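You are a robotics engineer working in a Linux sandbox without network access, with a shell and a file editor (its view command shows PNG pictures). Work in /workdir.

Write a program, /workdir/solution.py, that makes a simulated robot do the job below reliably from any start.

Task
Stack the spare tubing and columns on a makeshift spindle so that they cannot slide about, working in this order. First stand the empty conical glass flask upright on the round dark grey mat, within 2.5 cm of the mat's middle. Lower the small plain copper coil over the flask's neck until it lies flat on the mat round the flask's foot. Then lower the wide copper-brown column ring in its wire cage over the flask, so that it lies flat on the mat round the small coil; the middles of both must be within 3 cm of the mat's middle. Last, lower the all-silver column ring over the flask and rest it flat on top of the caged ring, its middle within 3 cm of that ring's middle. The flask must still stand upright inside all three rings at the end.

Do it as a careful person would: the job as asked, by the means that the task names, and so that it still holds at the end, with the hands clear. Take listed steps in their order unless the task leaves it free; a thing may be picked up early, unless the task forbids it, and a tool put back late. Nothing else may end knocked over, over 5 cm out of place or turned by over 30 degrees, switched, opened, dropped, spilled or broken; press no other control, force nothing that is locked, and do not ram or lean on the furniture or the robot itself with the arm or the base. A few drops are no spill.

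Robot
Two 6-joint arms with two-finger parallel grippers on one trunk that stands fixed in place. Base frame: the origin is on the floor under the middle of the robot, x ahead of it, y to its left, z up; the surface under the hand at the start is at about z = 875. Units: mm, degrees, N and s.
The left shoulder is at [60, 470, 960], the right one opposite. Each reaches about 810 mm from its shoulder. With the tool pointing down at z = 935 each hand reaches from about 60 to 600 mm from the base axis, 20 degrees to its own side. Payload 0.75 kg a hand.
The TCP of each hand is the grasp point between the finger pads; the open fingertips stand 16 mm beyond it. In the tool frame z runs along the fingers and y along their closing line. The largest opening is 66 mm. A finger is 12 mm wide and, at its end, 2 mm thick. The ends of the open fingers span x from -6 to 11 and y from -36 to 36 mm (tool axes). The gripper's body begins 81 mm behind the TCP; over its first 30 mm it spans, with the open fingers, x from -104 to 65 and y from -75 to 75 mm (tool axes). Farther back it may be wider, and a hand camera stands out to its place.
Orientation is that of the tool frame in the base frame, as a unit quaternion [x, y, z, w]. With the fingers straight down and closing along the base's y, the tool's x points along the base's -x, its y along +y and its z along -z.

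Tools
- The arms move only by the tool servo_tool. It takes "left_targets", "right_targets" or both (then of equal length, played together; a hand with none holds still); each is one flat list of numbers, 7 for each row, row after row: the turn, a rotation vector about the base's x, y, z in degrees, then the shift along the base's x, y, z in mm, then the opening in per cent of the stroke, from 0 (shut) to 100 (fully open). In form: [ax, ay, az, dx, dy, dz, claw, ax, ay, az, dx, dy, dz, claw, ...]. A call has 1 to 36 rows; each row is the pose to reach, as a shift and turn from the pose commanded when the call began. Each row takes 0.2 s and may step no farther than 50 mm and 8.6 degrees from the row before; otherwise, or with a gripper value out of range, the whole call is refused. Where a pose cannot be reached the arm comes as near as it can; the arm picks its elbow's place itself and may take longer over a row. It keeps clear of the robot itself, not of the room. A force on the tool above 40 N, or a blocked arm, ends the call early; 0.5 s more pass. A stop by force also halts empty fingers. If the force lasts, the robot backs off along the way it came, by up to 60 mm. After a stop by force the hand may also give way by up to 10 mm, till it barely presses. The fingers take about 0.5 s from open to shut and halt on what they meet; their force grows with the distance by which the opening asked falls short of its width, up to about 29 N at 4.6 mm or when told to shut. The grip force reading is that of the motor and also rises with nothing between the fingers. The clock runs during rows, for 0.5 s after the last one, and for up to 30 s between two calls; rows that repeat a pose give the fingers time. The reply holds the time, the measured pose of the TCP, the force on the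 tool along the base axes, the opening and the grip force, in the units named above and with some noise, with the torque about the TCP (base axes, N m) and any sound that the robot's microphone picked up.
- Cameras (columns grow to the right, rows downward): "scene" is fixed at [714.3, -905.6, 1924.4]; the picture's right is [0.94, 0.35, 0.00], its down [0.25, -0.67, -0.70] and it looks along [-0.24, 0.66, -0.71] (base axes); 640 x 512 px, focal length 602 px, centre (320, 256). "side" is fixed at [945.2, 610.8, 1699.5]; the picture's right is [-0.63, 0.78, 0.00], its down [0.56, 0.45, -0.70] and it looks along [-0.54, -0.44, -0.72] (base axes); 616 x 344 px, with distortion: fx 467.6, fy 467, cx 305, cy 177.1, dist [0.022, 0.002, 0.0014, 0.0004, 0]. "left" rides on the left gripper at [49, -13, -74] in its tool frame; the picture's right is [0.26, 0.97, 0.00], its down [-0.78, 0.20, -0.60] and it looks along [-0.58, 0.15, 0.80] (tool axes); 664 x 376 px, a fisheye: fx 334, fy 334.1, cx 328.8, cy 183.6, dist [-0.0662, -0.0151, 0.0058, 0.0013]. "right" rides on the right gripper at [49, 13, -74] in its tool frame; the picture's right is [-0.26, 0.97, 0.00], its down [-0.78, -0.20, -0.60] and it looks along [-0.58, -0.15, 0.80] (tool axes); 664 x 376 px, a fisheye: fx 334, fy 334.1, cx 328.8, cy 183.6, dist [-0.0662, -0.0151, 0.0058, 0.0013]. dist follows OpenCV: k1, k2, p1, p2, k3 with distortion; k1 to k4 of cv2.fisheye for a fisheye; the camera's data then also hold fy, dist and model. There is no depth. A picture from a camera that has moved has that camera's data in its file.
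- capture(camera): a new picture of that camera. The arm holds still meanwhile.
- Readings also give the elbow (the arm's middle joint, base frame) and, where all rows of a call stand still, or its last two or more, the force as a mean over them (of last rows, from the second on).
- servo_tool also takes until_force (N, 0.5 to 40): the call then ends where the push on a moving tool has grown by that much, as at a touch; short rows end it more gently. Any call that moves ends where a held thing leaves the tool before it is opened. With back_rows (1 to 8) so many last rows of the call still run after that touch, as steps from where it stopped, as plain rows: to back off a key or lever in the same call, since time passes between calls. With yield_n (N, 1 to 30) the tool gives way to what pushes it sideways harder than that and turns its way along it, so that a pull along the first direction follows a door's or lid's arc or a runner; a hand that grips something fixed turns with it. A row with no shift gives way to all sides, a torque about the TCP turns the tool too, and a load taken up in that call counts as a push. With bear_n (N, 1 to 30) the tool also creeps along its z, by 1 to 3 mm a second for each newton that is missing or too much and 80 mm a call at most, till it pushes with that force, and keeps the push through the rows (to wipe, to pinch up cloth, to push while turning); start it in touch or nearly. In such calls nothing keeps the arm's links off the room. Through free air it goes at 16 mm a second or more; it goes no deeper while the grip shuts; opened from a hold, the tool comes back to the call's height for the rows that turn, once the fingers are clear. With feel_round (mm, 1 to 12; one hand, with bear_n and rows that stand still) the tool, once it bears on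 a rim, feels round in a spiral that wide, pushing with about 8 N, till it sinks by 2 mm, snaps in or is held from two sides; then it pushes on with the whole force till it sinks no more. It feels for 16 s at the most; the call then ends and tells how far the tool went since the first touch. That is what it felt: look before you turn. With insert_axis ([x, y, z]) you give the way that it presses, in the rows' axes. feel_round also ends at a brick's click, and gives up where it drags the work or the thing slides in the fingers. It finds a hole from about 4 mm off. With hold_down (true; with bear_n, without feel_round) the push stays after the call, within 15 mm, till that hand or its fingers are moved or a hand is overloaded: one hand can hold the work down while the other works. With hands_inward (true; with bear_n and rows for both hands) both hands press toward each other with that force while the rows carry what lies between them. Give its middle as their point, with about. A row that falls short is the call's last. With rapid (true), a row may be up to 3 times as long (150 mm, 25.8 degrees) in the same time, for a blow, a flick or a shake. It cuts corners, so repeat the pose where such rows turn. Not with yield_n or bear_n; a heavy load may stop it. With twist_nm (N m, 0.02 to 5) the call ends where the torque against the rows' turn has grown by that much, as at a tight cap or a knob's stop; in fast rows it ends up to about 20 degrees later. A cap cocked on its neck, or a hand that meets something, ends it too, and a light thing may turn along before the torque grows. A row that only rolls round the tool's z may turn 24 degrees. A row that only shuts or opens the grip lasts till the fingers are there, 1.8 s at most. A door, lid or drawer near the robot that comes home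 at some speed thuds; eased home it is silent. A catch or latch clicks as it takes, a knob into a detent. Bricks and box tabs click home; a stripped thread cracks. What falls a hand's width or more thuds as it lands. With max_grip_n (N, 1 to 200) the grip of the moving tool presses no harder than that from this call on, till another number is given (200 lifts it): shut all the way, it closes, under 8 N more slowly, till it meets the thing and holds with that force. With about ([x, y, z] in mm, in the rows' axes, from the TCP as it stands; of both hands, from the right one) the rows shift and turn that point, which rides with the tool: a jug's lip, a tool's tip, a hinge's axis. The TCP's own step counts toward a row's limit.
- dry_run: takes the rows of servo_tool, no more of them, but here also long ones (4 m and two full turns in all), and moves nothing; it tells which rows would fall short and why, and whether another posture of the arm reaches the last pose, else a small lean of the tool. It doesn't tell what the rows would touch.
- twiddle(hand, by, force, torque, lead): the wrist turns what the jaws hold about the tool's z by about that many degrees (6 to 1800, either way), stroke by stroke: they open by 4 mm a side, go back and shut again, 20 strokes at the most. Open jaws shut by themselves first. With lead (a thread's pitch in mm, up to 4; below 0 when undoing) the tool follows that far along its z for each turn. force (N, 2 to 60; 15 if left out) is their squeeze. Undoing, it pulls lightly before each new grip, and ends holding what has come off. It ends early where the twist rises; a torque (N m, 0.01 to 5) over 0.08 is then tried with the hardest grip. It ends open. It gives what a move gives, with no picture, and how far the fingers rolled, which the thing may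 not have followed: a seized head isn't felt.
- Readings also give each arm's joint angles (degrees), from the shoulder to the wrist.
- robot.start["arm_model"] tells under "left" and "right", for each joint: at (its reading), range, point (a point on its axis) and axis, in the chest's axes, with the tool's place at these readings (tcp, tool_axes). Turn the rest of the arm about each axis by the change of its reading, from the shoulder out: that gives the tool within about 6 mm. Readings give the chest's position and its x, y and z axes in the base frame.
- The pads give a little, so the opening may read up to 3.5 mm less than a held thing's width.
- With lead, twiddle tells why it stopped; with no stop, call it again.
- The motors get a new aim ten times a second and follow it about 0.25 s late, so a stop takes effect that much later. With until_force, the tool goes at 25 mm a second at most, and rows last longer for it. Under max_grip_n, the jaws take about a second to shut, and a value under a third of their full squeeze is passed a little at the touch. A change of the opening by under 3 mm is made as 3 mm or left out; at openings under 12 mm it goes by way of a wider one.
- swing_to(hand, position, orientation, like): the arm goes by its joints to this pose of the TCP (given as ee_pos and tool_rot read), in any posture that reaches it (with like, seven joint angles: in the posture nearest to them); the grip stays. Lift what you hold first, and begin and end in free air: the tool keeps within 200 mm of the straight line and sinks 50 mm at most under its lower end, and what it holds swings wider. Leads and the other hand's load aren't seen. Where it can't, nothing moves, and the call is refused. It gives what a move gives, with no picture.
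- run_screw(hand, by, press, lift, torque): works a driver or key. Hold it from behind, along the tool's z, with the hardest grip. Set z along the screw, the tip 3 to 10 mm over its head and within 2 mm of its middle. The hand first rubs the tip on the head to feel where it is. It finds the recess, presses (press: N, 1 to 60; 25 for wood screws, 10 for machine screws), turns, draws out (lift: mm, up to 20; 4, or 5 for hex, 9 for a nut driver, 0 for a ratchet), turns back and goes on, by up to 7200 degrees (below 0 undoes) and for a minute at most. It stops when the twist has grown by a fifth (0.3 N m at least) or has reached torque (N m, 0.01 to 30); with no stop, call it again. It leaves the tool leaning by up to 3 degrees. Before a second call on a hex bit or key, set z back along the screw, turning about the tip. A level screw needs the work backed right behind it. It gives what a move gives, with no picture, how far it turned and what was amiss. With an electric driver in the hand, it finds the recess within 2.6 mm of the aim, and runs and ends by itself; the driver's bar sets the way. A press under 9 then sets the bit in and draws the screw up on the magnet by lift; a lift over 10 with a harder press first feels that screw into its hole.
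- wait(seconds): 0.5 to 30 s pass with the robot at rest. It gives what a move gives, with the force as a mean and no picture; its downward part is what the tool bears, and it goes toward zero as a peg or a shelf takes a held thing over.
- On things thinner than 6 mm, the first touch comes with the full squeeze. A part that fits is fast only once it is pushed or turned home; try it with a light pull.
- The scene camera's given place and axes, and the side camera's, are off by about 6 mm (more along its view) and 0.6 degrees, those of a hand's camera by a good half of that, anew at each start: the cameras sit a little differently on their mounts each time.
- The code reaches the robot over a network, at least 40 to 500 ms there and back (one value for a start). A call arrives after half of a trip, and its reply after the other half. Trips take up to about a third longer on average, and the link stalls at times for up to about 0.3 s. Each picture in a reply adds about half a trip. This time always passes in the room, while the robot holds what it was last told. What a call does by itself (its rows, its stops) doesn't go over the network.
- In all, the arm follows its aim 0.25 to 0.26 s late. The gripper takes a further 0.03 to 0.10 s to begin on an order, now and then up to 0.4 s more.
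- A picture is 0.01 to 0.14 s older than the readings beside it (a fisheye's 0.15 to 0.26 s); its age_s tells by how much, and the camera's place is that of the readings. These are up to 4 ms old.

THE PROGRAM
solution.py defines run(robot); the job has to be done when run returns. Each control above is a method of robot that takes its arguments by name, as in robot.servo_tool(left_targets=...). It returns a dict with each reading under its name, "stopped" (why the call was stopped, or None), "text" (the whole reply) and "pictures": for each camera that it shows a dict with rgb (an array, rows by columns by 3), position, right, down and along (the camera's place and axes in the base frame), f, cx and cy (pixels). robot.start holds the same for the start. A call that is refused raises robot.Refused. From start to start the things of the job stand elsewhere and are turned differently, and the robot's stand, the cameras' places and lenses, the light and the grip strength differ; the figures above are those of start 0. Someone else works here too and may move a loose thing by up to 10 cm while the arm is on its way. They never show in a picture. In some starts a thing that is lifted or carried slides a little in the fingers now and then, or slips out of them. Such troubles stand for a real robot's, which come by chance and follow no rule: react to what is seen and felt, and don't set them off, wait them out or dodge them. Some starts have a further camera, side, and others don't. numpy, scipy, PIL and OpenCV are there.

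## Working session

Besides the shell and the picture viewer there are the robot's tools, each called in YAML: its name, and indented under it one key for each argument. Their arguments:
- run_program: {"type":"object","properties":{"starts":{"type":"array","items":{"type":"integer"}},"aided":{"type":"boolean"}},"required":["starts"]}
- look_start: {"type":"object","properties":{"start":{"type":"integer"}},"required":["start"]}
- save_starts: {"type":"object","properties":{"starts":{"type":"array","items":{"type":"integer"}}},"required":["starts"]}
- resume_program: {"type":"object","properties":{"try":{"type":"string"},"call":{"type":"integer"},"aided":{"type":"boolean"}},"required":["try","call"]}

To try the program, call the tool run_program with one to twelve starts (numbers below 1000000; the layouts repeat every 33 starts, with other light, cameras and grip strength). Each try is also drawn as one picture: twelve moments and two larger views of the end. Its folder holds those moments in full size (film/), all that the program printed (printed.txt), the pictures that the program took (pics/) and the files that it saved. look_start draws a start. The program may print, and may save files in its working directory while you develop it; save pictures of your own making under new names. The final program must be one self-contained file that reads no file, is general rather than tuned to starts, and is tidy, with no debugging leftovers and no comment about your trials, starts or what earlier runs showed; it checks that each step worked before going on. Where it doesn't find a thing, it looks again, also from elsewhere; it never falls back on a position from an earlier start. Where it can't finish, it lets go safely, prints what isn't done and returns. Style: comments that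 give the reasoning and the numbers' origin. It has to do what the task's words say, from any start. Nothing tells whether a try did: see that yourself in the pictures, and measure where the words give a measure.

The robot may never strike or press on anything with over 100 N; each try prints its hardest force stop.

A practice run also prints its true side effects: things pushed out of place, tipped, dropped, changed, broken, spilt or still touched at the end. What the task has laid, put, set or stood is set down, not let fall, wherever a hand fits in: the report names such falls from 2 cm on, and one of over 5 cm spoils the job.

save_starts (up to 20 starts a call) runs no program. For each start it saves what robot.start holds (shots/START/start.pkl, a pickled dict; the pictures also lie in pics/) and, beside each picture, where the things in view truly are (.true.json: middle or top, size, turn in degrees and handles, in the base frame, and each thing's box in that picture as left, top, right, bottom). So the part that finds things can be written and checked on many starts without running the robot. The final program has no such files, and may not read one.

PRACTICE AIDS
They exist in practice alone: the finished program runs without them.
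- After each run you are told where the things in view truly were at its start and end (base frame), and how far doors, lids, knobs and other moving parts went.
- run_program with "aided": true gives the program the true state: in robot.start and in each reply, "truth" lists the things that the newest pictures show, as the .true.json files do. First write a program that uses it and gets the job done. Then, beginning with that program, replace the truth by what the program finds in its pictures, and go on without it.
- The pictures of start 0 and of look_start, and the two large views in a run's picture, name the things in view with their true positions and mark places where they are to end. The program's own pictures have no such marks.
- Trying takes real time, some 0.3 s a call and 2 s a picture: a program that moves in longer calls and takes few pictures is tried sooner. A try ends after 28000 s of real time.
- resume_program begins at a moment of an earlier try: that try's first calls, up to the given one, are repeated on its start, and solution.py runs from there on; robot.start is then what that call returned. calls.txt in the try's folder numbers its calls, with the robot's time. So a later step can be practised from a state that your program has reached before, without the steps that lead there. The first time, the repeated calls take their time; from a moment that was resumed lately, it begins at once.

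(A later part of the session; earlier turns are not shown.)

```bash
cd /workdir; cmp solution.py dev/sol.py && echo same; wc -l dev/sol.py; sed -n 1,420p dev/sol.py
```

```text
same
1238 dev/sol.py
"""Stand the flask on the mat, then lower the coil, the caged ring and the silver ring over it.

Seeing: each thing is a few circles of known size.  Their outline is drawn into a picture and
moved until it lies on the picture's edges, which gives the thing's place and tilt from one view.
The fixed cameras tell roughly where things are; everything that has to be exact is measured with
the hand's camera, the held thing and its goal in the same picture, so that the errors of the
arm's readings cancel.

Units are mm and degrees, in the base frame.  A thing's place is the middle of its underside.
"""
from dataclasses import dataclass

import cv2
import numpy as np
from scipy.spatial.transform import Rotation

UP = np.array([0.0, 0.0, 1.0])
BENCH = 875.0
BENCH_AREA = np.array([[200.0, -700.0], [680.0, 700.0]])  # all that the hands can reach of it
TRAVEL = BENCH + 160  # TCP height at which the whole hand clears the flask and the racks


@dataclass(frozen=True)
class Kind:
    label: str
    radius: float
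    height: float
    wall: float = 0  # radius at which the fingers pinch it (0: across its axis)
    width: float = 0  # what the opening reads when they do
    grip_height: float = 0  # height of the pinched spot above the underside
    grip_depth: float = 0  # how far beyond the TCP that spot lies between the pads
    lean: float = 0  # the hand leans back by this much, about its closing line
    opening: float = 0  # opening on the way in
    headroom: float = 0  # it is carried this far over other things, and 10 mm farther over the bench


# The gripper's body begins 97 mm above the fingertips and the flask is 106 mm tall, so an upright
# hand could not take a ring down to the mat.  Leaning by 35 degrees moves the body past the neck,
# points the hand's camera straight down and adds reach.  All are taken deep, so that a slide does
# not lose them: the fingertips' lowest corner ends 5 to 9 mm above a ring's underside.
# The arm sags by up to 12 mm on a long way, and a ring may slide down in the fingers by 20.  The
# flask is kept far lower: if it slips, it has to land before its 30 mm of neck are out of the fingers.
KINDS = {
    "mat": Kind("mat", 110, 3),
    "flask": Kind("flask", 31, 106, 0, 25, 89, 2, 45, 58, 5),
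    "coil": Kind("copper coil", 55, 16, 51, 6, 14.5, 10, 35, 38, 34),
    "cage": Kind("caged ring", 87, 34, 76, 14.5, 23, 4, 35, 44, 34),
    "silver": Kind("silver ring", 85, 34, 79.5, 8, 22, 4, 35, 38, 34),
}
ORDER = ("flask", "coil", "cage", "silver")
RESTS_AT = {"flask": 3, "coil": 3, "cage": 3, "silver": 37}  # in the stack, above the bench


class Setback(Exception):
    """A step did not work, but may when it is tried again."""


# ---------------------------------------------------------------------------------- geometry

def unit(v):
    return v / np.linalg.norm(v, axis=-1, keepdims=True)


def turn(vector):
    """Rotation matrix of a rotation vector in degrees."""
    return Rotation.from_rotvec(vector, degrees=True).as_matrix()


def turn_vector(matrix):
    return Rotation.from_matrix(matrix).as_rotvec(degrees=True)


def about_z(angle):
    c, s = np.cos(np.radians(angle)), np.sin(np.radians(angle))
    return np.array([[c, -s, 0], [s, c, 0], [0, 0, 1]])


def about_y(angle):
    c, s = np.cos(np.radians(angle)), np.sin(np.radians(angle))
    return np.array([[c, 0, s], [0, 1, 0], [-s, 0, c]])


def between(a, b):
    """The shortest turn, as a rotation vector, that takes direction a to direction b."""
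    axis = np.cross(a, b)
    size = np.linalg.norm(axis)
    return axis / (size + 1e-12) * np.degrees(np.arctan2(size, a @ b))


def apart(a, b):
    """Distance as seen from above."""
    return np.linalg.norm((a - b)[..., :2], axis=-1)


def at_height(place, z):
    return np.array([place[0], place[1], z])


@dataclass
class Pose:
    place: np.ndarray
    axes: np.ndarray
    match: float = 0.0  # how well the visible part of the outline lies on edges, 0 to about 0.6
    seen: float = 0.0  # share of the outline that is in view

    @property
    def tilt(self):
        return np.linalg.norm(between(self.axes[:, 2], UP))

    @property
    def rest_axis(self):
        """The axis of a thing at rest: a small tilt is more likely the camera's than its own."""
        return self.axes[:, 2] if self.tilt > 8 else UP

    @property
    def evidence(self):
        return self.match * self.seen

    def moved(self, place, axes):
        """This pose, given in the frame (place, axes), in that frame's parent."""
        return Pose(place + axes @ self.place, axes @ self.axes, self.match, self.seen)

    def within(self, place, axes):
        return Pose((self.place - place) @ axes, axes.T @ self.axes, self.match, self.seen)


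# ------------------------------------------------------------------------------------ seeing

# For each kind of edge: the channel it shows in, the contrast (grey levels) under which it fades
# out, the smoothing along it (pixels), and the number of directions told apart in steps of 22.5
# degrees (16 where it matters which side is the brighter one).
CUES = {
    "wire": ("white", 8, 1.5, 8),
    "copper": ("copper", 8, 2.0, 16),
    "bright": ("white", 12, 2.0, 16),
    "step": ("grey", 2, 3.5, 8),
}
PIXELS_PER_MM = 1.4  # near edges are sought in a shrunk picture, where a wire is about 3 px wide


class View:
    """A picture with its camera, and maps of where edges of each kind and direction lie."""

    def __init__(self, picture):
        self.origin = np.array(picture["position"], float)
        axes = np.array([picture["right"], picture["down"], picture["along"]], float).T
        self.axes = Rotation.from_matrix(axes).as_matrix()
        self.focal = np.float32([picture["f"], picture.get("fy", picture["f"])])
        self.middle = np.float32([picture["cx"], picture["cy"]])
        self.dist = picture.get("dist")
        self.fisheye = picture.get("model") == "fisheye"
        rgb = np.float32(picture["rgb"])
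        self.rows, self.cols = rgb.shape[:2]

        # Bench, robot and floor are grey, so the dull pixels tell the colour cast.
        sample = rgb[::4, ::4].reshape(-1, 3)
        high, low = sample.max(1), sample.min(1)
        dull = sample[(low > 20) & (high < 130) & (high < 1.6 * low)]
        if len(dull) > 100:
            rgb = rgb / np.median(dull / dull.mean(1, keepdims=True), 0)
        red, green, blue = np.moveaxis(rgb, 2, 0)
        # Seen from straight above, a lamp can bleach copper to white, so there white counts too.
        self.channels = {"grey": (red + green + blue) / 3,
                         "white": (green + 2 * blue) / 3,  # steel and glass are bright, copper dark
                         "copper": np.maximum(red - blue * (0.5 if self.fisheye else 1), 0)}

        self.visible = np.zeros((self.rows, self.cols), np.float32)
        self.visible[3:-3, 3:-3] = 1
        if self.fisheye:  # black beyond its image circle
            v, u = np.mgrid[:self.rows, :self.cols]
            self.visible[np.hypot(u - self.middle[0], v - self.middle[1]) > 0.985 * self.focal[0]] = 0
        self.maps = {}

    def project(self, points):
        x, y, z = np.moveaxis(np.float32((points - self.origin) @ self.axes), -1, 0)
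        if self.fisheye:
            k1, k2, k3, k4 = map(float, self.dist)
            r = np.hypot(x, y) + 1e-6
            angle = np.arctan2(r, z)
            a2 = np.minimum(angle * angle, 2)
            scale = angle * (1 + a2 * (k1 + a2 * (k2 + a2 * (k3 + a2 * k4)))) / r
            x, y = x * scale, y * scale
        else:
            x, y = x / np.maximum(z, 1), y / np.maximum(z, 1)
            if self.dist is not None:
                k1, k2, p1, p2, k3 = map(float, self.dist)
                r2 = np.minimum(x * x + y * y, 2)
                scale = 1 + r2 * (k1 + r2 * (k2 + r2 * k3))
                x, y = (x * scale + 2 * p1 * x * y + p2 * (r2 + 2 * x * x),
                        y * scale + 2 * p2 * x * y + p1 * (r2 + 2 * y * y))
        return np.stack([x, y], -1) * self.focal + self.middle

    def rotate(self, rotation, pivot):
        self.origin = pivot + rotation @ (self.origin - pivot)
        self.axes = rotation @ self.axes

    def hide(self, corners):
        """Ignore what a convex body with these corners covers."""
        share = np.linspace(0, 1, 6)[:, None, None, None]  # straight edges bend in a fisheye
        points = corners[:, None] * share + corners[None] * (1 - share)
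        cv2.fillConvexPoly(self.visible, cv2.convexHull(np.int32(self.project(points.reshape(-1, 3)))), 0)
        self.maps = {}

    def edges(self, cue, level, blur):
        """One map for each direction, in the picture shrunk by sqrt(2) ** level.

        With blur None, an edge reads near 1 whatever its contrast.  Otherwise that map is blurred
        and its local mean taken off, so that mere clutter scores nothing.
        """
        key = (cue, level, blur)
        if key not in self.maps:
            size = tuple(round(n / 2 ** (level / 2)) for n in (self.cols, self.rows))
            visible = np.float32(cv2.resize(self.visible, size, interpolation=cv2.INTER_AREA) > 0.99)
            visible[:2] = visible[-2:] = 0
            if blur is None:
                image = cv2.resize(self.channels[CUES[cue][0]], size, interpolation=cv2.INTER_AREA)
                maps = [edge_map(image, cue, 22.5 * way) for way in range(CUES[cue][3])]
            else:
                window = (2 * int(3 * blur + 6) + 1,) * 2
                maps = [((cv2.GaussianBlur(m, (0, 0), blur) if blur else m) - cv2.blur(m, window))
                        * float(np.hypot(1, 0.6 * blur)) for m in self.edges(cue, level, None)]
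            self.maps[key] = np.array(maps) * visible
        return self.maps[key]


def edge_map(image, cue, direction):
    _, floor, along, _ = CUES[cue]
    c, s = np.cos(np.radians(direction)), np.sin(np.radians(direction))
    v, u = np.mgrid[-5:6, -5:6]

    def stroke(offset):
        kernel = np.exp(-0.5 * (((u * c + v * s - offset) / 0.65) ** 2 + ((v * c - u * s) / along) ** 2))
        return np.float32(kernel / kernel.sum())

    if cue == "wire":  # brighter than both of its sides
        line = cv2.filter2D(image, -1, stroke(0)[1:-1, 1:-1])
        sides = [cv2.warpAffine(line, np.array([[1, 0, d * c], [0, 1, d * s]]), line.shape[::-1],
                                borderMode=cv2.BORDER_REPLICATE) for d in (-2, 2)]
        strength = line - np.maximum(*sides)
    else:
        strength = cv2.filter2D(image, -1, stroke(1) - stroke(-1))
    strength = np.abs(strength) if cue == "step" else np.maximum(strength, 0)
    return strength / (cv2.dilate(strength, np.ones((5, 5), np.uint8)) + floor)


def hoop(radius, z, count=53, radius_y=None):
    """Points and tangents of a level circle or ellipse."""
    angle = (np.arange(count) + 0.5) * 2 * np.pi / count
    a, b, c, s = radius, radius_y or radius, np.cos(angle), np.sin(angle)
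    return np.stack([a * c, b * s, z + 0 * c], 1), unit(np.stack([-a * s, b * c, 0 * c], 1))


def band_edges(cue, radii, heights, tube, eye, weights, count=53):
    """Outer and inner silhouette of a wound band whose corner turns have these radii and heights."""
    corners = np.array([hoop(r, z, count)[0] for r in radii for z in heights])
    tangents = hoop(1, 0, count)[1]
    parts = []
    for side, weight in zip((1, -1), weights):
        outward = unit(np.cross(corners.mean(0) - eye, tangents)) * side
        farthest = np.argmax(np.sum(corners * outward, 2), 0)
        parts.append((cue, corners[farthest, np.arange(count)] + tube * outward, tangents * side, weight))
    return parts


def outline(name, eye):
    """What shows of a thing from this eye (in the thing's frame): (cue, points, tangents, weight).

    The sizes are the things' own, measured in pictures from known distances.
    """
    def facing(points, tangents):  # +1 where the eye looks square at a wall's outside, -1 its inside
        return np.sum(unit(eye - points) * np.cross(tangents, UP), 1)

    if name == "mat":  # slightly oval
        return [("step", *hoop(100.7, 2, 120, 109.7), 1)]
    if name == "flask":  # of the glass only the foot's rim and the lip stand out
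        return [("wire", *hoop(28.9, 1.3, 40), 1), ("wire", *hoop(12.75, 103.6, 28), 1)]
    if name == "coil":
        return band_edges("copper", (49.65, 52.95), (1.6, 13.4), 1.6, eye, (1, 0.6))
    if name == "cage":  # two wire hoops on top, two below where the winding does not hide them
        parts = band_edges("copper", (74, 82.5), (4, 30), 0, eye, (0.5, 0.5), 31)
        for radius, side in ((71.4, -1), (85, 1)):
            points, tangents = hoop(radius, 1.2)
            shows = side * facing(points, tangents) > 0.15
            parts += [("wire", *hoop(radius, 33.3), 1), ("wire", points[shows], tangents[shows], 0.6)]
        return parts
    heights = 5 + 6.15 * np.arange(4)  # the silver ring's turns, told apart only from near and aside
    parts = band_edges("bright", (79.7,), heights, 1.4, eye, (1, 1))
    for z in heights:
        points, tangents = hoop(79.7, z)
        shows = np.abs(facing(points, tangents)) > np.maximum(0.5, np.linalg.norm(eye - points, axis=1) / 500)
        parts.append(("wire", points[shows], tangents[shows], 0.5))
    return parts


class Probes:
    """A thing's outline as sample points in one view, good for poses near the given one."""

    def __init__(self, view, name, place, axes):
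        self.view, self.groups = view, []
        points, weights, normals = [], [], []
        for cue, part, tangents, weight in outline(name, (view.origin - place) @ axes):
            world, along = place + part @ axes.T, tangents @ axes.T
            normal = unit(view.project(world + along) - view.project(world - along))[:, ::-1] * [1, -1]
            way = np.round(np.arctan2(normal[:, 1], normal[:, 0]) * 8 / np.pi).astype(int) % CUES[cue][3]
            scale = view.focal[0] / np.linalg.norm(world - view.origin, axis=1) / PIXELS_PER_MM
            levels = np.clip(np.round(2 * np.log2(scale)), 0, 4).astype(int)
            self.groups += [(cue, level, len(weights) + np.flatnonzero(levels == level), way[levels == level])
                            for level in set(levels.tolist())]
            points.append(part)
            normals.append(normal * 2 ** (levels[:, None] / 2))
            weights += [weight] * len(part)
        self.points, self.normals = np.vstack(points), np.float32(np.vstack(normals))
        self.weights = np.float32(weights) / np.float32(sum(weights))

    def pixels(self, places, axes):
        return self.view.project(places[..., None, :] + self.points @ np.swapaxes(axes, -1, -2))

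    def read(self, pixels, blur):
        values = np.empty(pixels.shape[:2], np.float32)
        for cue, level, index, way in self.groups:
            maps = self.view.edges(cue, level, blur)
            _, rows, cols = maps.shape
            u = (pixels[:, index, 0] + 0.5) * (cols / self.view.cols) - 0.5
            v = np.clip((pixels[:, index, 1] + 0.5) * (rows / self.view.rows) - 0.5, 0, rows - 1)
            values[:, index] = cv2.remap(maps.reshape(-1, cols), u, v + np.float32(way * rows), cv2.INTER_LINEAR)
        return values

    def score(self, places, axes, blur):
        return self.read(self.pixels(places, axes), blur) @ self.weights

    def seen(self, place, axes):
        visible = cv2.remap(self.view.visible, self.pixels(place, axes)[None], None, cv2.INTER_NEAREST)
        return float(visible[0] @ self.weights)


def doubt(lever, tip, swing=0.0, shift=1.0, slide=0.0, spin=0.0):
    """How far a guessed pose may be off, as a matrix from six unit normals to shift and turn.

    The thing may tip and swing (degrees) about a pivot from which it lies at `lever`, shift any
    way, slide level (mm) and spin about its own axis.  All are standard deviations.
    """
    causes = np.zeros((6, 9))
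    causes[:3, :3] = np.cross(np.diag(np.radians([tip, tip, swing])), lever).T
    causes[3:5, :2] = np.eye(2) * tip
    causes[:3, 3:6] = np.diag([np.hypot(shift, slide)] * 2 + [shift])
    causes[3:, 6:] = np.diag([0.05, 0.05, spin + 0.05])
    return np.linalg.cholesky(causes @ causes.T)


def fit(view, name, guess, spread, tries=1500):
    """The pose near the guess at which the outline lies best on the picture's edges."""
    def poses(z):
        x = z @ spread.T
        return guess.place + x[:, :3], turn(x[:, 3:] * [1, 1, 0]) @ guess.axes @ turn(x[:, 3:] * [0, 0, 1])

    # Parallel wires make many near misses, so many starts are drawn and the best followed together.
    z = np.random.default_rng(0).normal(0, 1.2, (tries, 6))
    z[0] = 0
    probes = Probes(view, name, guess.place, guess.axes)
    z = z[[0, *np.argsort(-probes.score(*poses(z), 3))[:max(6, tries // 40)]]]
    for reaches, keep in (((4, 3, 3, 2, 2, 2, 1.5, 1.5, 1.5, 1, 1, 1), 6),
                          ((2, 1.5, 1.5, 1, 1, 1, 1, 1, 0.75, 0.75, 0.75), 1)):
        places, axes = poses(z[0] + 0.1 * np.eye(7, 6, -1))
        probes = Probes(view, name, places[0], axes[0])
        pixels = probes.pixels(places, axes)
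        slopes = np.sum((pixels[1:] - pixels[0]) * probes.normals, 2) / np.sum(probes.normals ** 2, 1) / 0.1
        for reach in reaches:
            # Each probe is pulled across its edge to what lies within reach; least squares does the rest.
            steps = np.linspace(-2 * reach, 2 * reach, int(4 * reach) + 1, dtype=np.float32)
            pixels = probes.pixels(*poses(z)) + steps[:, None, None, None] * probes.normals
            pull = probes.read(pixels.reshape(-1, *pixels.shape[2:]), None).reshape(pixels.shape[:3]) ** 3
            pull *= np.exp(-0.5 * (steps / reach) ** 2)[:, None, None]
            total = pull.sum(0)
            offset = np.tensordot(steps, pull, 1) / (total + 1e-6)
            weight = total / (total + 0.15) * probes.weights * 600 / reach ** 2
            stiffness = (slopes * weight[:, None]) @ slopes.T + np.eye(6)
            z = z + 1.6 * np.linalg.solve(stiffness, ((weight * offset) @ slopes.T - z)[..., None])[..., 0]
        z = z[np.argsort(0.0005 * np.sum(z * z, 1) - probes.score(*poses(z), 0))[:keep]]
    places, axes = poses(z)
    probes = Probes(view, name, places[0], axes[0])
    seen = probes.seen(places[0], axes[0])
    return Pose(places[0], axes[0], float(probes.score(places, axes, 0)[0]) / max(seen, 0.2), seen)


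def ways_to_lie(name, z, leaning=False):
    """(height, axes) in which a thing may lie on a surface at height z."""
    if name == "mat":
        return [(z, about_z(spin)) for spin in range(0, 180, 30)]
    ways = [(z, np.eye(3))]
    for tilt, step in ((13, 45), (26, 30)) if leaning else ():  # with its lowest edge on that surface
        height = z + KINDS[name].radius * np.sin(np.radians(tilt))
        ways += [(height, turn(tilt * about_z(side)[:, 0])) for side in range(0, 360, step)]
    return ways


def search(view, name, area, ways, count):
    """The likeliest poses of a thing that lies in one of these ways within an area, best first."""
    distance = np.linalg.norm(at_height(area.mean(0), BENCH) - view.origin)
    step = max(3.0, 1.6 * distance / view.focal[0])  # under two pixels
    blur = 2 if view.fisheye else 0.8  # a hand's camera is aimed less exactly; blur drowns faint edges
    n = max(8, int(0.12 * distance / step))  # the outline hardly changes over a tile this wide
    offsets = (np.arange(n) - (n - 1) / 2) * step
    tile = np.array([(x, y, 0) for x in offsets for y in offsets])
    places, turns, scores = [], [], []
    for x in np.arange(area[0, 0], area[1, 0], n * step) + n * step / 2:
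        for y in np.arange(area[0, 1], area[1, 1], n * step) + n * step / 2:
            for z, axes in ways:
                middle = np.array([x, y, z])
                places.append(middle + tile)
                turns += [axes] * len(tile)
                scores.append(Probes(view, name, middle, axes).score(middle + tile, axes, blur))
    places, scores = np.vstack(places), np.concatenate(scores)
    best = []
    for _ in range(count):
        i = np.argmax(scores)
        best.append(Pose(places[i], turns[i]))
        scores[apart(places, places[i]) < 20] = -1
    return best
```

```bash
cd /workdir; sed -n 420,860p dev/sol.py
```

```text
# -------------------------------------------------------------------------------------- arms

UPPER_ARM, FOREARM, WRIST = 305.8, 300.0, 199.7  # link lengths, from the arm model
SHOULDER_OFFSET = 11.2  # the upper arm's slant at a shoulder reading of 0
FRICTION = np.array([0.1, 0.85, 0.35, 0.1, 0.1, 0.1])  # each joint stops this far short of its aim
FINGERS_DOWN = np.diag([-1.0, 1.0, -1.0])
STROKE = 66.0
FULL_STRETCH = 598  # shoulder to wrist, of 606 mm
TOUCH = 9.5  # N upward on the hand; on a free way down, friction alone shows as up to 8.5

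# Corners of one finger in tool axes, y counted from its pad, as the hand's camera shows it.
FINGER = np.array([(x, y, z) for z, xs, ys in ((17, (-4, 10), (-1, 3)), (-25, (-22, 20), (2, 24)),
                                               (-45, (-32, 31), (4, 31)), (-58, (-32, 31), (5, 31)),
                                               (-75, (-24, 24), (6, 31))) for x in xs for y in ys], float)
# What sticks out of the open hand: fingertips, finger roots, the rail's ends and the two cameras.
HAND = np.array([(x, side * y, z) for side in (1, -1) for x, y, z in (
    (0, 26, 16), (-30, 55, -45), (30, 55, -45), (-20, 83, -81), (20, 83, -81),
    (-104, 25, -81), (-60, 25, -81), (65, 30, -74))], float)


class Arm:
    """One arm.  Its orientations are the true ones, as far as its camera has told them."""

    def __init__(self, robot, side):
        self.robot, self.side = robot, side
        self.sign = 1 if side == "left" else -1
        self.shoulder = np.array([60.0, 470.0 * self.sign, 960.0])
        self.skew = np.eye(3)  # from the hand's orientation as read to the true one, in tool axes
        self.camera_ahead = 0.0  # the camera truly sits so much farther along its view than its data say
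        self.sightings = 0
        self.last_way = np.zeros(6)  # the way each joint last turned
        self.opening = STROKE
        self.take_readings(robot.start)

    def take_readings(self, reply):
        self.place = np.array(reply[self.side + "_ee_pos"], float)
        self.read_axes = Rotation.from_quat(reply[self.side + "_tool_rot"]).as_matrix()
        self.width = reply[self.side + "_width"]
        self.push = reply[self.side + "_force"][2]

    @property
    def axes(self):
        return self.read_axes @ self.skew

    def stretch(self, place, axes):
        """Distance from the shoulder to the wrist."""
        return np.linalg.norm(place - WRIST * (axes @ self.skew.T)[:, 2] - self.shoulder)

    def joints(self, place, axes):
        axes = axes @ self.skew.T
        wrist = place - WRIST * axes[:, 2] - self.shoulder
        cosine = (wrist @ wrist - UPPER_ARM ** 2 - FOREARM ** 2) / (2 * UPPER_ARM * FOREARM)
        bend = np.arccos(np.clip(cosine, -1, 1))
        slant = (np.arctan2(np.hypot(*wrist[:2]), wrist[2])
                 - np.arctan2(FOREARM * np.sin(bend), UPPER_ARM + FOREARM * np.cos(bend)))
        arm = np.degrees([np.arctan2(wrist[1], wrist[0]), slant, bend])
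        m = (about_z(arm[0]) @ about_y(arm[1] + arm[2])).T @ axes
        return np.append(arm, np.degrees([np.arctan2(m[1, 2], m[0, 2]), np.arccos(np.clip(m[2, 2], -1, 1)),
                                          np.arctan2(m[2, 1], -m[2, 0])]))

    def reading_at(self, q):
        upper = about_z(q[0]) @ about_y(q[1])
        fore = upper @ about_y(q[2])
        axes = fore @ about_z(q[3]) @ about_y(q[4]) @ about_z(q[5])
        return self.shoulder + UPPER_ARM * upper[:, 2] + FOREARM * fore[:, 2] + WRIST * axes[:, 2], axes

    def servo(self, rows, **options):
        reply = self.robot.servo_tool(**{self.side + "_targets": np.ravel(rows).tolist()}, **options)
        self.take_readings(reply)
        if reply["stopped"]:
            self.last_way = np.zeros(6)
            raise Setback(f"the {self.side} arm was stopped: {reply['stopped']}")

    def follow(self, path):
        """Go through poses.  Each joint's aim leads by its friction, so that it arrives."""
        for first in range(0, len(path), 30):
            last = self.joints(self.place, self.axes)
            origin, origin_axes = self.reading_at(last + FRICTION * self.last_way)
            rows = []
            for place, axes in path[first:first + 30]:
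                q = self.joints(place, axes)
                turns = np.abs(q - last) > 0.12
                self.last_way, last = np.where(turns, np.sign(q - last), self.last_way), np.where(turns, q, last)
                aim, aim_axes = self.reading_at(q + FRICTION * self.last_way)
                rows.append([*turn_vector(aim_axes @ origin_axes.T), *(aim - origin), 100 * self.opening / STROKE])
            self.servo(rows + rows[-1:])  # the repeated row lets the hand come to rest for a picture
            if np.linalg.norm(self.place - place) > 40:  # soft joints leave 15 mm at most
                self.last_way = np.zeros(6)
                raise Setback(f"the {self.side} arm cannot go that way")

    def line(self, place, axes, step, carried):
        """Poses on the straight way to a pose; `carried` (tool axes) is the point that keeps to it."""
        start, start_axes = self.place + self.axes @ carried, self.axes
        # Turn about the vertical the way round that keeps the hand's last joint within its range.
        change = self.joints(place, axes) - self.joints(self.place, start_axes)
        wanted = change[0] - change[5]
        yaw = np.degrees(np.arctan2(*axes[1::-1, 1]) - np.arctan2(*start_axes[1::-1, 1]))
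        yaw += 360 * np.round((wanted - yaw) / 360)
        rest = turn_vector(about_z(-yaw) @ axes @ start_axes.T)
        shift = place + axes @ carried - start
        angle = np.hypot(yaw, np.linalg.norm(rest))
        length = np.linalg.norm(shift) + np.radians(angle) * np.linalg.norm(carried)
        count = int(max(length / step, angle / 6)) + 1
        path = []
        for share in np.arange(1, count + 1) / count:
            turned = about_z(share * yaw) @ turn(share * rest) @ start_axes
            path.append((start + share * shift - turned @ carried, turned))
        return path

    def move(self, place, axes=None, step=25, carried=np.zeros(3)):
        self.follow(self.line(place, self.axes if axes is None else axes, step, carried))

    def settle(self, place, axes, step=25, within=2.5):
        """Move, and make up for what the soft joints leave undone, unless the hand meets something."""
        for _ in range(3):
            self.move(place, axes, step)
            miss = np.linalg.norm(self.place - place)
            if miss < within or (self.push > TOUCH and self.place[2] > place[2]):
                break
        if miss > 10:
            raise Setback(f"the {self.side} hand stays {miss:.0f} mm short of its aim")

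    def feel_down(self, place, axes):
        """Go down in small steps until the hand is borne near a pose; tell how far above it that is."""
        gap = self.place[2] - place[2]
        for _ in range(int(max(gap, 0) / 2) + 6):
            if gap < -7 or self.push > TOUCH + 5 * (gap > 3):  # heights are known to about 3 mm
                break
            before = gap
            self.move(at_height(place, self.place[2] - 3.5), axes)
            gap = self.place[2] - place[2]
            if gap < 2 and before - gap < 1:
                break
        return gap

    def within_reach(self, place, axes):
        """This place, drawn toward the shoulder as far as the arm needs."""
        while self.stretch(place, axes) > FULL_STRETCH and apart(place, self.shoulder) > 100:
            place = place + 3 * unit(at_height(self.shoulder - place, 0))
        return place

    def rise(self, z, step=25):
        if self.place[2] < z - 5:
            self.move(self.within_reach(at_height(self.place, z), self.axes), step=step)

    def grip(self, opening):
        # A limit over the gripper's own force keeps the full squeeze, but makes the jaws shut gently.
        self.opening = min(opening, STROKE)
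        self.servo([[0, 0, 0, 0, 0, 0, 100 * self.opening / STROKE]] * 3, max_grip_n=40)

    def look(self):
        view = View(self.robot.capture(camera=self.side)["pictures"][self.side])
        view.origin += self.camera_ahead * view.axes[:, 2]
        view.rotate(self.axes @ self.read_axes.T, self.place)
        for side in (1, -1):
            view.hide(self.place + ((FINGER + [0, self.width / 2, 0]) * [1, side, 1]) @ self.axes.T)
        return view

    def level_by(self, view, pose):
        """Take the tilt of a thing that lies flat as the hand's own error, and correct both."""
        before = self.axes
        error = turn_vector(self.read_axes.T @ turn(between(pose.axes[:, 2], UP)) @ before)
        self.skew = turn(error * 10 / max(np.linalg.norm(error), 10))  # more than 10 degrees is not the hand's
        fix = self.axes @ before.T
        view.rotate(fix, self.place)
        return pose.moved(self.place - fix @ self.place, fix)

    def range_by(self, view, pose):
        """Take the height of a thing on the bench as the camera's error, and correct both.

        Along its view the camera's place is off by up to 10 mm, the arm's height by about 3, so
        the error is averaged over the sightings and a fifth of it is left to the arm.
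        """
        self.sightings += 1
        step = np.clip(pose.place[2] - BENCH, -12, 12) * 0.8 / self.sightings
        self.camera_ahead += step
        return pose.moved(step * view.axes[:, 2], np.eye(3))

    def usual_hold(self, name):
        """Pose of a thing in the tool frame when it is held as intended.

        The pads' middle line lies at x = 2.  A ring lies on the side away from the hand's camera,
        which leaves the camera a free view of it.
        """
        kind = KINDS[name]
        axes = (FINGERS_DOWN @ about_y(kind.lean)).T
        pinched = np.array([2, self.sign * kind.wall, kind.grip_depth])
        return Pose(pinched - kind.grip_height * axes[:, 2], axes)

    def strain(self, place, axes, spare):
        """Cost of a pose: low in the middle of the arm's range, infinite outside it.

        The hand keeps to one half of its roll: on the way to the other, the wrist bends too far.
        """
        stretch, q = self.stretch(place, axes), self.joints(place, axes)
        if stretch > FULL_STRETCH - spare or not (10 < self.sign * q[5] < 165 and abs(q[3]) < 80 and 15 < q[4] < 110):
            return np.inf
        return ((max(stretch - 470, 0) / 80) ** 2 + (max(350 - stretch, 0) / 60) ** 2
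                + (max(abs(q[5]) - 130, 0) / 50) ** 2)


def hand_pose(hold, place, azimuth, axis=UP):
    """Pose of the hand at which a thing with this hold is at a place, level or with this axis."""
    axes = turn(between(UP, axis)) @ about_z(azimuth) @ FINGERS_DOWN @ turn(between(hold.axes[:, 2], -UP))
    return place - axes @ hold.place, axes


# --------------------------------------------------------------------------------------- job

# A thing's own outline matches with 0.3 to 0.6 where it lies free, and with 0.2 or so deep in the
# stack.  Clutter stays under 0.2 at a given place, but a wide search turns up some with 0.3.
FAIR_MATCH, GOOD_MATCH, SURE_MATCH = 0.15, 0.22, 0.32
OVER_LIP = 106 + 15  # above the flask's foot: a ring's underside just before it is threaded on
# What each thing is centred on and how far off it may end: the task's figures less 3 mm for measuring.
CENTRED_ON = {"flask": ("mat", 22), "coil": ("mat", 27), "cage": ("mat", 27), "silver": ("cage", 27)}


def found(pose, match=GOOD_MATCH):
    return pose.match > match and pose.seen > 0.17


def drum(pose, radius, height):
    """Corners of a body that takes in a round thing."""
    return pose.place + np.vstack([hoop(radius, z, 16)[0] for z in (0, height)]) @ pose.axes.T


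def lying_at(place, z=BENCH):
    return Pose(at_height(place, z), np.eye(3))


class Job:
    def __init__(self, robot):
        self.robot = robot
        self.arms = [Arm(robot, "left"), Arm(robot, "right")]
        self.things = {}  # name: its pose when it was last seen
        self.lost = set(KINDS)  # what has to be looked for
        self.in_vain = []  # (name, place) where a hand's camera looked and did not find it
        self.astray = set()  # rings that have fallen, and so may lean on something
        self.pile = []  # what has been put in the stack, from the bottom
        self.sound = 0  # how many of those have been seen to lie right
        self.held = None  # (arm, name, pose in the tool frame)
        self.fumbles = 0  # setbacks since the held thing was picked up
        self.shaken = False  # whether the stack has to be looked at before anything more goes on it

    def free_arms(self):
        return [arm for arm in self.arms if self.held is None or arm is not self.held[0]]

    def nearest_arm(self, place):
        return min(self.arms, key=lambda arm: apart(arm.shoulder, place))

    # ------------------------------------------------------------------------------ finding

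    def survey(self):
        """Find what is lost, roughly, with the fixed cameras."""
        for arm in reversed(self.free_arms()):
            self.park(arm)
        views = [View(self.robot.capture(camera=camera)["pictures"][camera])
                 for camera in ("scene", "side") if camera in self.robot.start["pictures"]]
        for name in [name for name in KINDS if name in self.lost - self.astray]:
            spread = doubt(UP, 0, shift=1, slide=4, spin=10 * (name == "mat"))
            hits = [fit(view, name, guess, spread, 100)
                    for view in views for guess in search(view, name, BENCH_AREA, ways_to_lie(name, BENCH), 6)]
            hits = [hit for hit in hits if self.could_be(name, hit) and self.untried(name, hit)]
            if hits:  # a place that both cameras agree on, within their errors, counts for more
                best = max(hits, key=lambda a: a.evidence + max(
                    (b.evidence for b in hits if b is not a and apart(a.place, b.place) < 40), default=0) / 2)
                if best.evidence > 0.17:
                    self.things[name] = Pose(at_height(best.place, BENCH), best.axes, best.match, best.seen)
                    self.lost.remove(name)

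    def sweep(self):
        """Look for what is still lost with the hands' cameras: where it last was, then all over the bench."""
        last = [self.things[name].place for name in KINDS if name in self.lost and name in self.things]
        for place in last + [(400, y) for y in (90, 290, 490, -90, -290, -490)]:
            if not self.lost:
                break
            spot = lying_at(place)
            arm = self.nearest_arm(spot.place)
            view = self.look_down(arm, spot.place, 150)
            for name in [name for name in KINDS if name in self.lost]:
                if name in self.astray:  # it may be half hidden, so less of a match will do near where it fell
                    pose = self.find_fallen(view, name, spot)
                    near = apart(pose.place, self.things[name].place) < 150 and self.untried(name, pose)
                    if found(pose, FAIR_MATCH if near else SURE_MATCH):
                        self.things[name] = pose
                        self.lost.remove(name)
                else:
                    pose = self.find_near(view, name, spot, 170)
                    if found(pose, SURE_MATCH) and self.could_be(name, pose):
                        self.things[name] = arm.level_by(view, pose)
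                        self.lost.remove(name)
        self.astray -= self.lost  # it has rolled away, and is for the fixed cameras to find

    def untried(self, name, pose):
        return all(apart(pose.place, place) > 25 for other, place in self.in_vain if other == name)

    def could_be(self, name, pose):
        """A find has to lie on the bench, and not be the other of the two big rings, which look alike."""
        other = {"silver": "cage", "cage": "silver"}.get(name)
        if other and other not in self.lost and apart(pose.place, self.things[other].place) < 25:
            return False
        return (abs(pose.place[2] - BENCH) < 20
                and np.all(BENCH_AREA[0] < pose.place[:2]) and np.all(pose.place[:2] < BENCH_AREA[1]))

    def miss(self, name):
        """A thing is not where it was thought to be, so what lies loose may have been mixed up."""
        self.in_vain.append((name, self.things[name].place))
        if name in self.pile[1:]:
            self.pile.remove(name)
            self.astray.add(name)
        self.lost |= {name} | {n for n in ORDER if n not in self.pile and self.held is None}
        return Setback(f"the {KINDS[name].label} is not under the hand")

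    def refind(self, view, name, guess, tip=3.0, slide=6.0, shift=4.0):
        """Fit a thing that should lie flat near a guess; `tip` is the doubt in the camera's aim."""
        spread = doubt(guess.place - view.origin, tip, shift=shift, slide=slide, spin=12 * (name == "mat"))
        return fit(view, name, guess, spread)

    def find_near(self, view, name, guess, within=130):
        """The same, where the thing may have been pushed aside since."""
        pose = self.refind(view, name, guess, slide=10)
        if not found(pose, SURE_MATCH):
            area = guess.place[:2] + np.array([[-within], [within]])
            hits = search(view, name, area, ways_to_lie(name, guess.place[2]), 3)
            others = [self.refind(view, name, hit) for hit in hits]
            pose = max([pose] + [p for p in others if found(p, SURE_MATCH) and self.could_be(name, p)],
                       key=lambda p: p.match * min(p.seen, 0.4))
        return pose

    def find_fallen(self, view, name, guess):
        """The same for a ring that has fallen, and so may lie or lean on something."""
        on_top = None
        if name == "silver" and "cage" in self.pile:  # the cage's wires would pass for it
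            cage = self.refind(view, "cage", self.things["cage"], slide=10)
            on_top = self.refind(view, name, Pose(cage.place + 34 * cage.axes[:, 2], cage.axes), 1, 12, 2)
            view.hide(drum(cage, 89, 66))
        area = guess.place[:2] + np.array([[-130], [130]])
        hits = [guess] + search(view, name, area, ways_to_lie(name, BENCH, leaning=True), 3)
        for tip in (6, 3):
            hits = [fit(view, name, hit, doubt(UP, tip, shift=tip), 3000) for hit in hits]
        # Nearly edge on, a ring's outline fits any straight edge.
        pose = max([guess] + [p for p in hits if p.tilt < 40], key=lambda p: p.match * min(p.seen, 0.4))
        # The silver ring tips off the cage only when it is over 33 mm off its middle.
        if on_top and not (found(pose, FAIR_MATCH) and apart(pose.place, cage.place) > 33):
            return on_top
        return pose

    def look_down(self, arm, place, lift):
        """A view from straight above a place, between the open fingers, `lift` over the flask's neck."""
        bearing = np.degrees(np.arctan2(*(place - arm.shoulder)[1::-1]))
        target, axes = hand_pose(arm.usual_hold("flask"), place + lift * UP, bearing - 140 * arm.sign)
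        self.make_way(arm)
        arm.rise(TRAVEL)
        arm.opening = STROKE
        arm.move(arm.within_reach(target, axes), axes)
        return arm.look()

    def may_lean(self, name):
        """A ring that has fallen lies flat, too, if nothing is near it and its tilt may be just the hand's."""
        pose = self.things[name]
        near = any(apart(pose.place, other.place) < KINDS[name].radius + KINDS[n].radius + 20
                   for n, other in self.things.items() if n not in (name, "mat"))
        return name in self.pile or (name in self.astray and (near or pose.tilt > 15))

    def sight(self, arm, name):
        """Measure a thing that lies below the hand."""
        view = arm.look()
        flat = not self.may_lean(name)
        if flat:
            pose = self.find_near(view, name, self.things[name])
        else:
            pose = self.refind(view, name, self.things[name], slide=10)
            leaning = fit(view, name, pose, doubt(UP, 7, shift=8, slide=4), 4000)
            pose = leaning if leaning.match > pose.match + 0.04 else pose
        if not found(pose, GOOD_MATCH if flat else FAIR_MATCH):
            raise self.miss(name)
        self.things[name] = arm.range_by(view, arm.level_by(view, pose)) if flat else pose
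        return self.things[name]

    def check_hold(self, view, spread=None):
        """Measure how the held thing sits in the fingers now, and blank it out of the view."""
        arm, name, hold = self.held
        kind = KINDS[name]
        if arm.width < kind.width / 2:
            raise Setback(f"the {kind.label} is not in the fingers")
        guess = hold.moved(arm.place, arm.axes)
        lever = guess.place - arm.place
        pose = fit(view, name, guess, doubt(lever, 0.5, swing=1, shift=0.5) if spread is None else spread)
        if pose.match < 0.85 * hold.match:  # it may have slid; a near miss must not be taken for that
            slid = fit(view, name, guess, doubt(lever, 6, swing=6, shift=6), 4000)
            pose = slid if found(slid) and slid.match > pose.match + 0.05 else pose
        pose.match = max(pose.match, 0.9 * hold.match)
        self.held = (arm, name, pose.within(arm.place, arm.axes))
        if kind.wall:
            wall = np.array([hoop(kind.wall + r, z, 24)[0] for r in (-7, 10) for z in (0, kind.height + 1)])
            for i in range(24):
                view.hide(pose.place + wall[:, [i - 1, i]].reshape(-1, 3) @ pose.axes.T)
        else:
            view.hide(pose.place + hoop(16, kind.height - 2, 16)[0] @ pose.axes.T)

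    def first_fault(self, arm, view):
        """Measure the whole stack; (how many things lie right from the bottom, what ails the next)."""
        flask = self.find_near(view, "flask", self.things["flask"])
        if not found(flask) or flask.tilt > 12:  # the hand's own tilt is known to 7 degrees
            return 0, "is not seen standing upright"
        poses = {"flask": arm.level_by(view, flask)}
        for name in self.pile[1:]:
            guess = Pose(poses["flask"].place + (RESTS_AT[name] - 3) * UP, np.eye(3))
            poses[name] = self.refind(view, name, guess, tip=1, slide=8, shift=2)
        guess = Pose(poses["flask"].place - 3 * UP, self.things["mat"].axes)
        if "cage" in poses:  # the big rings may hide the mat's rim, and their own is easily taken for it
            for name in self.pile[2:]:
                view.hide(drum(poses[name], 89, 34))
            mat = self.refind(view, "mat", guess, tip=1, slide=8, shift=2)
            if found(mat, SURE_MATCH):
                poses["mat"] = mat
        else:
            poses["mat"] = self.find_near(view, "mat", guess)
            if not found(poses["mat"]):
                return 0, "is not seen to be on the mat"
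        self.things.update((name, pose) for name, pose in poses.items() if found(pose, FAIR_MATCH))
        for count, name in enumerate(self.pile):
            pose, (base, allowed) = poses[name], CENTRED_ON[name]
            if not found(pose, FAIR_MATCH) or pose.tilt > 12:  # from above, tilt shows to some 7 degrees
                return count, "is not seen lying flat round the flask"
            if base in poses and apart(pose.place, poses[base].place) > allowed:
                return count, f"is {apart(pose.place, poses[base].place):.0f} mm off the {KINDS[base].label}'s middle"
            if name == "cage" and apart(pose.place, poses["coil"].place) > 20:  # it has 15 mm of play
                return count, "rests on the coil"
        return len(self.pile), None

    def inspect(self, arm):
        """Tell what in the stack is not as the task asks, if anything; a fault has to show in two views."""
        for lift in (110, 150):
            count, fault = self.first_fault(arm, self.look_down(arm, self.things["flask"].place, lift))
            if fault is None:
                break
        self.sound = count
        return fault and f"the {KINDS[self.pile[count]].label} {fault}"
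```

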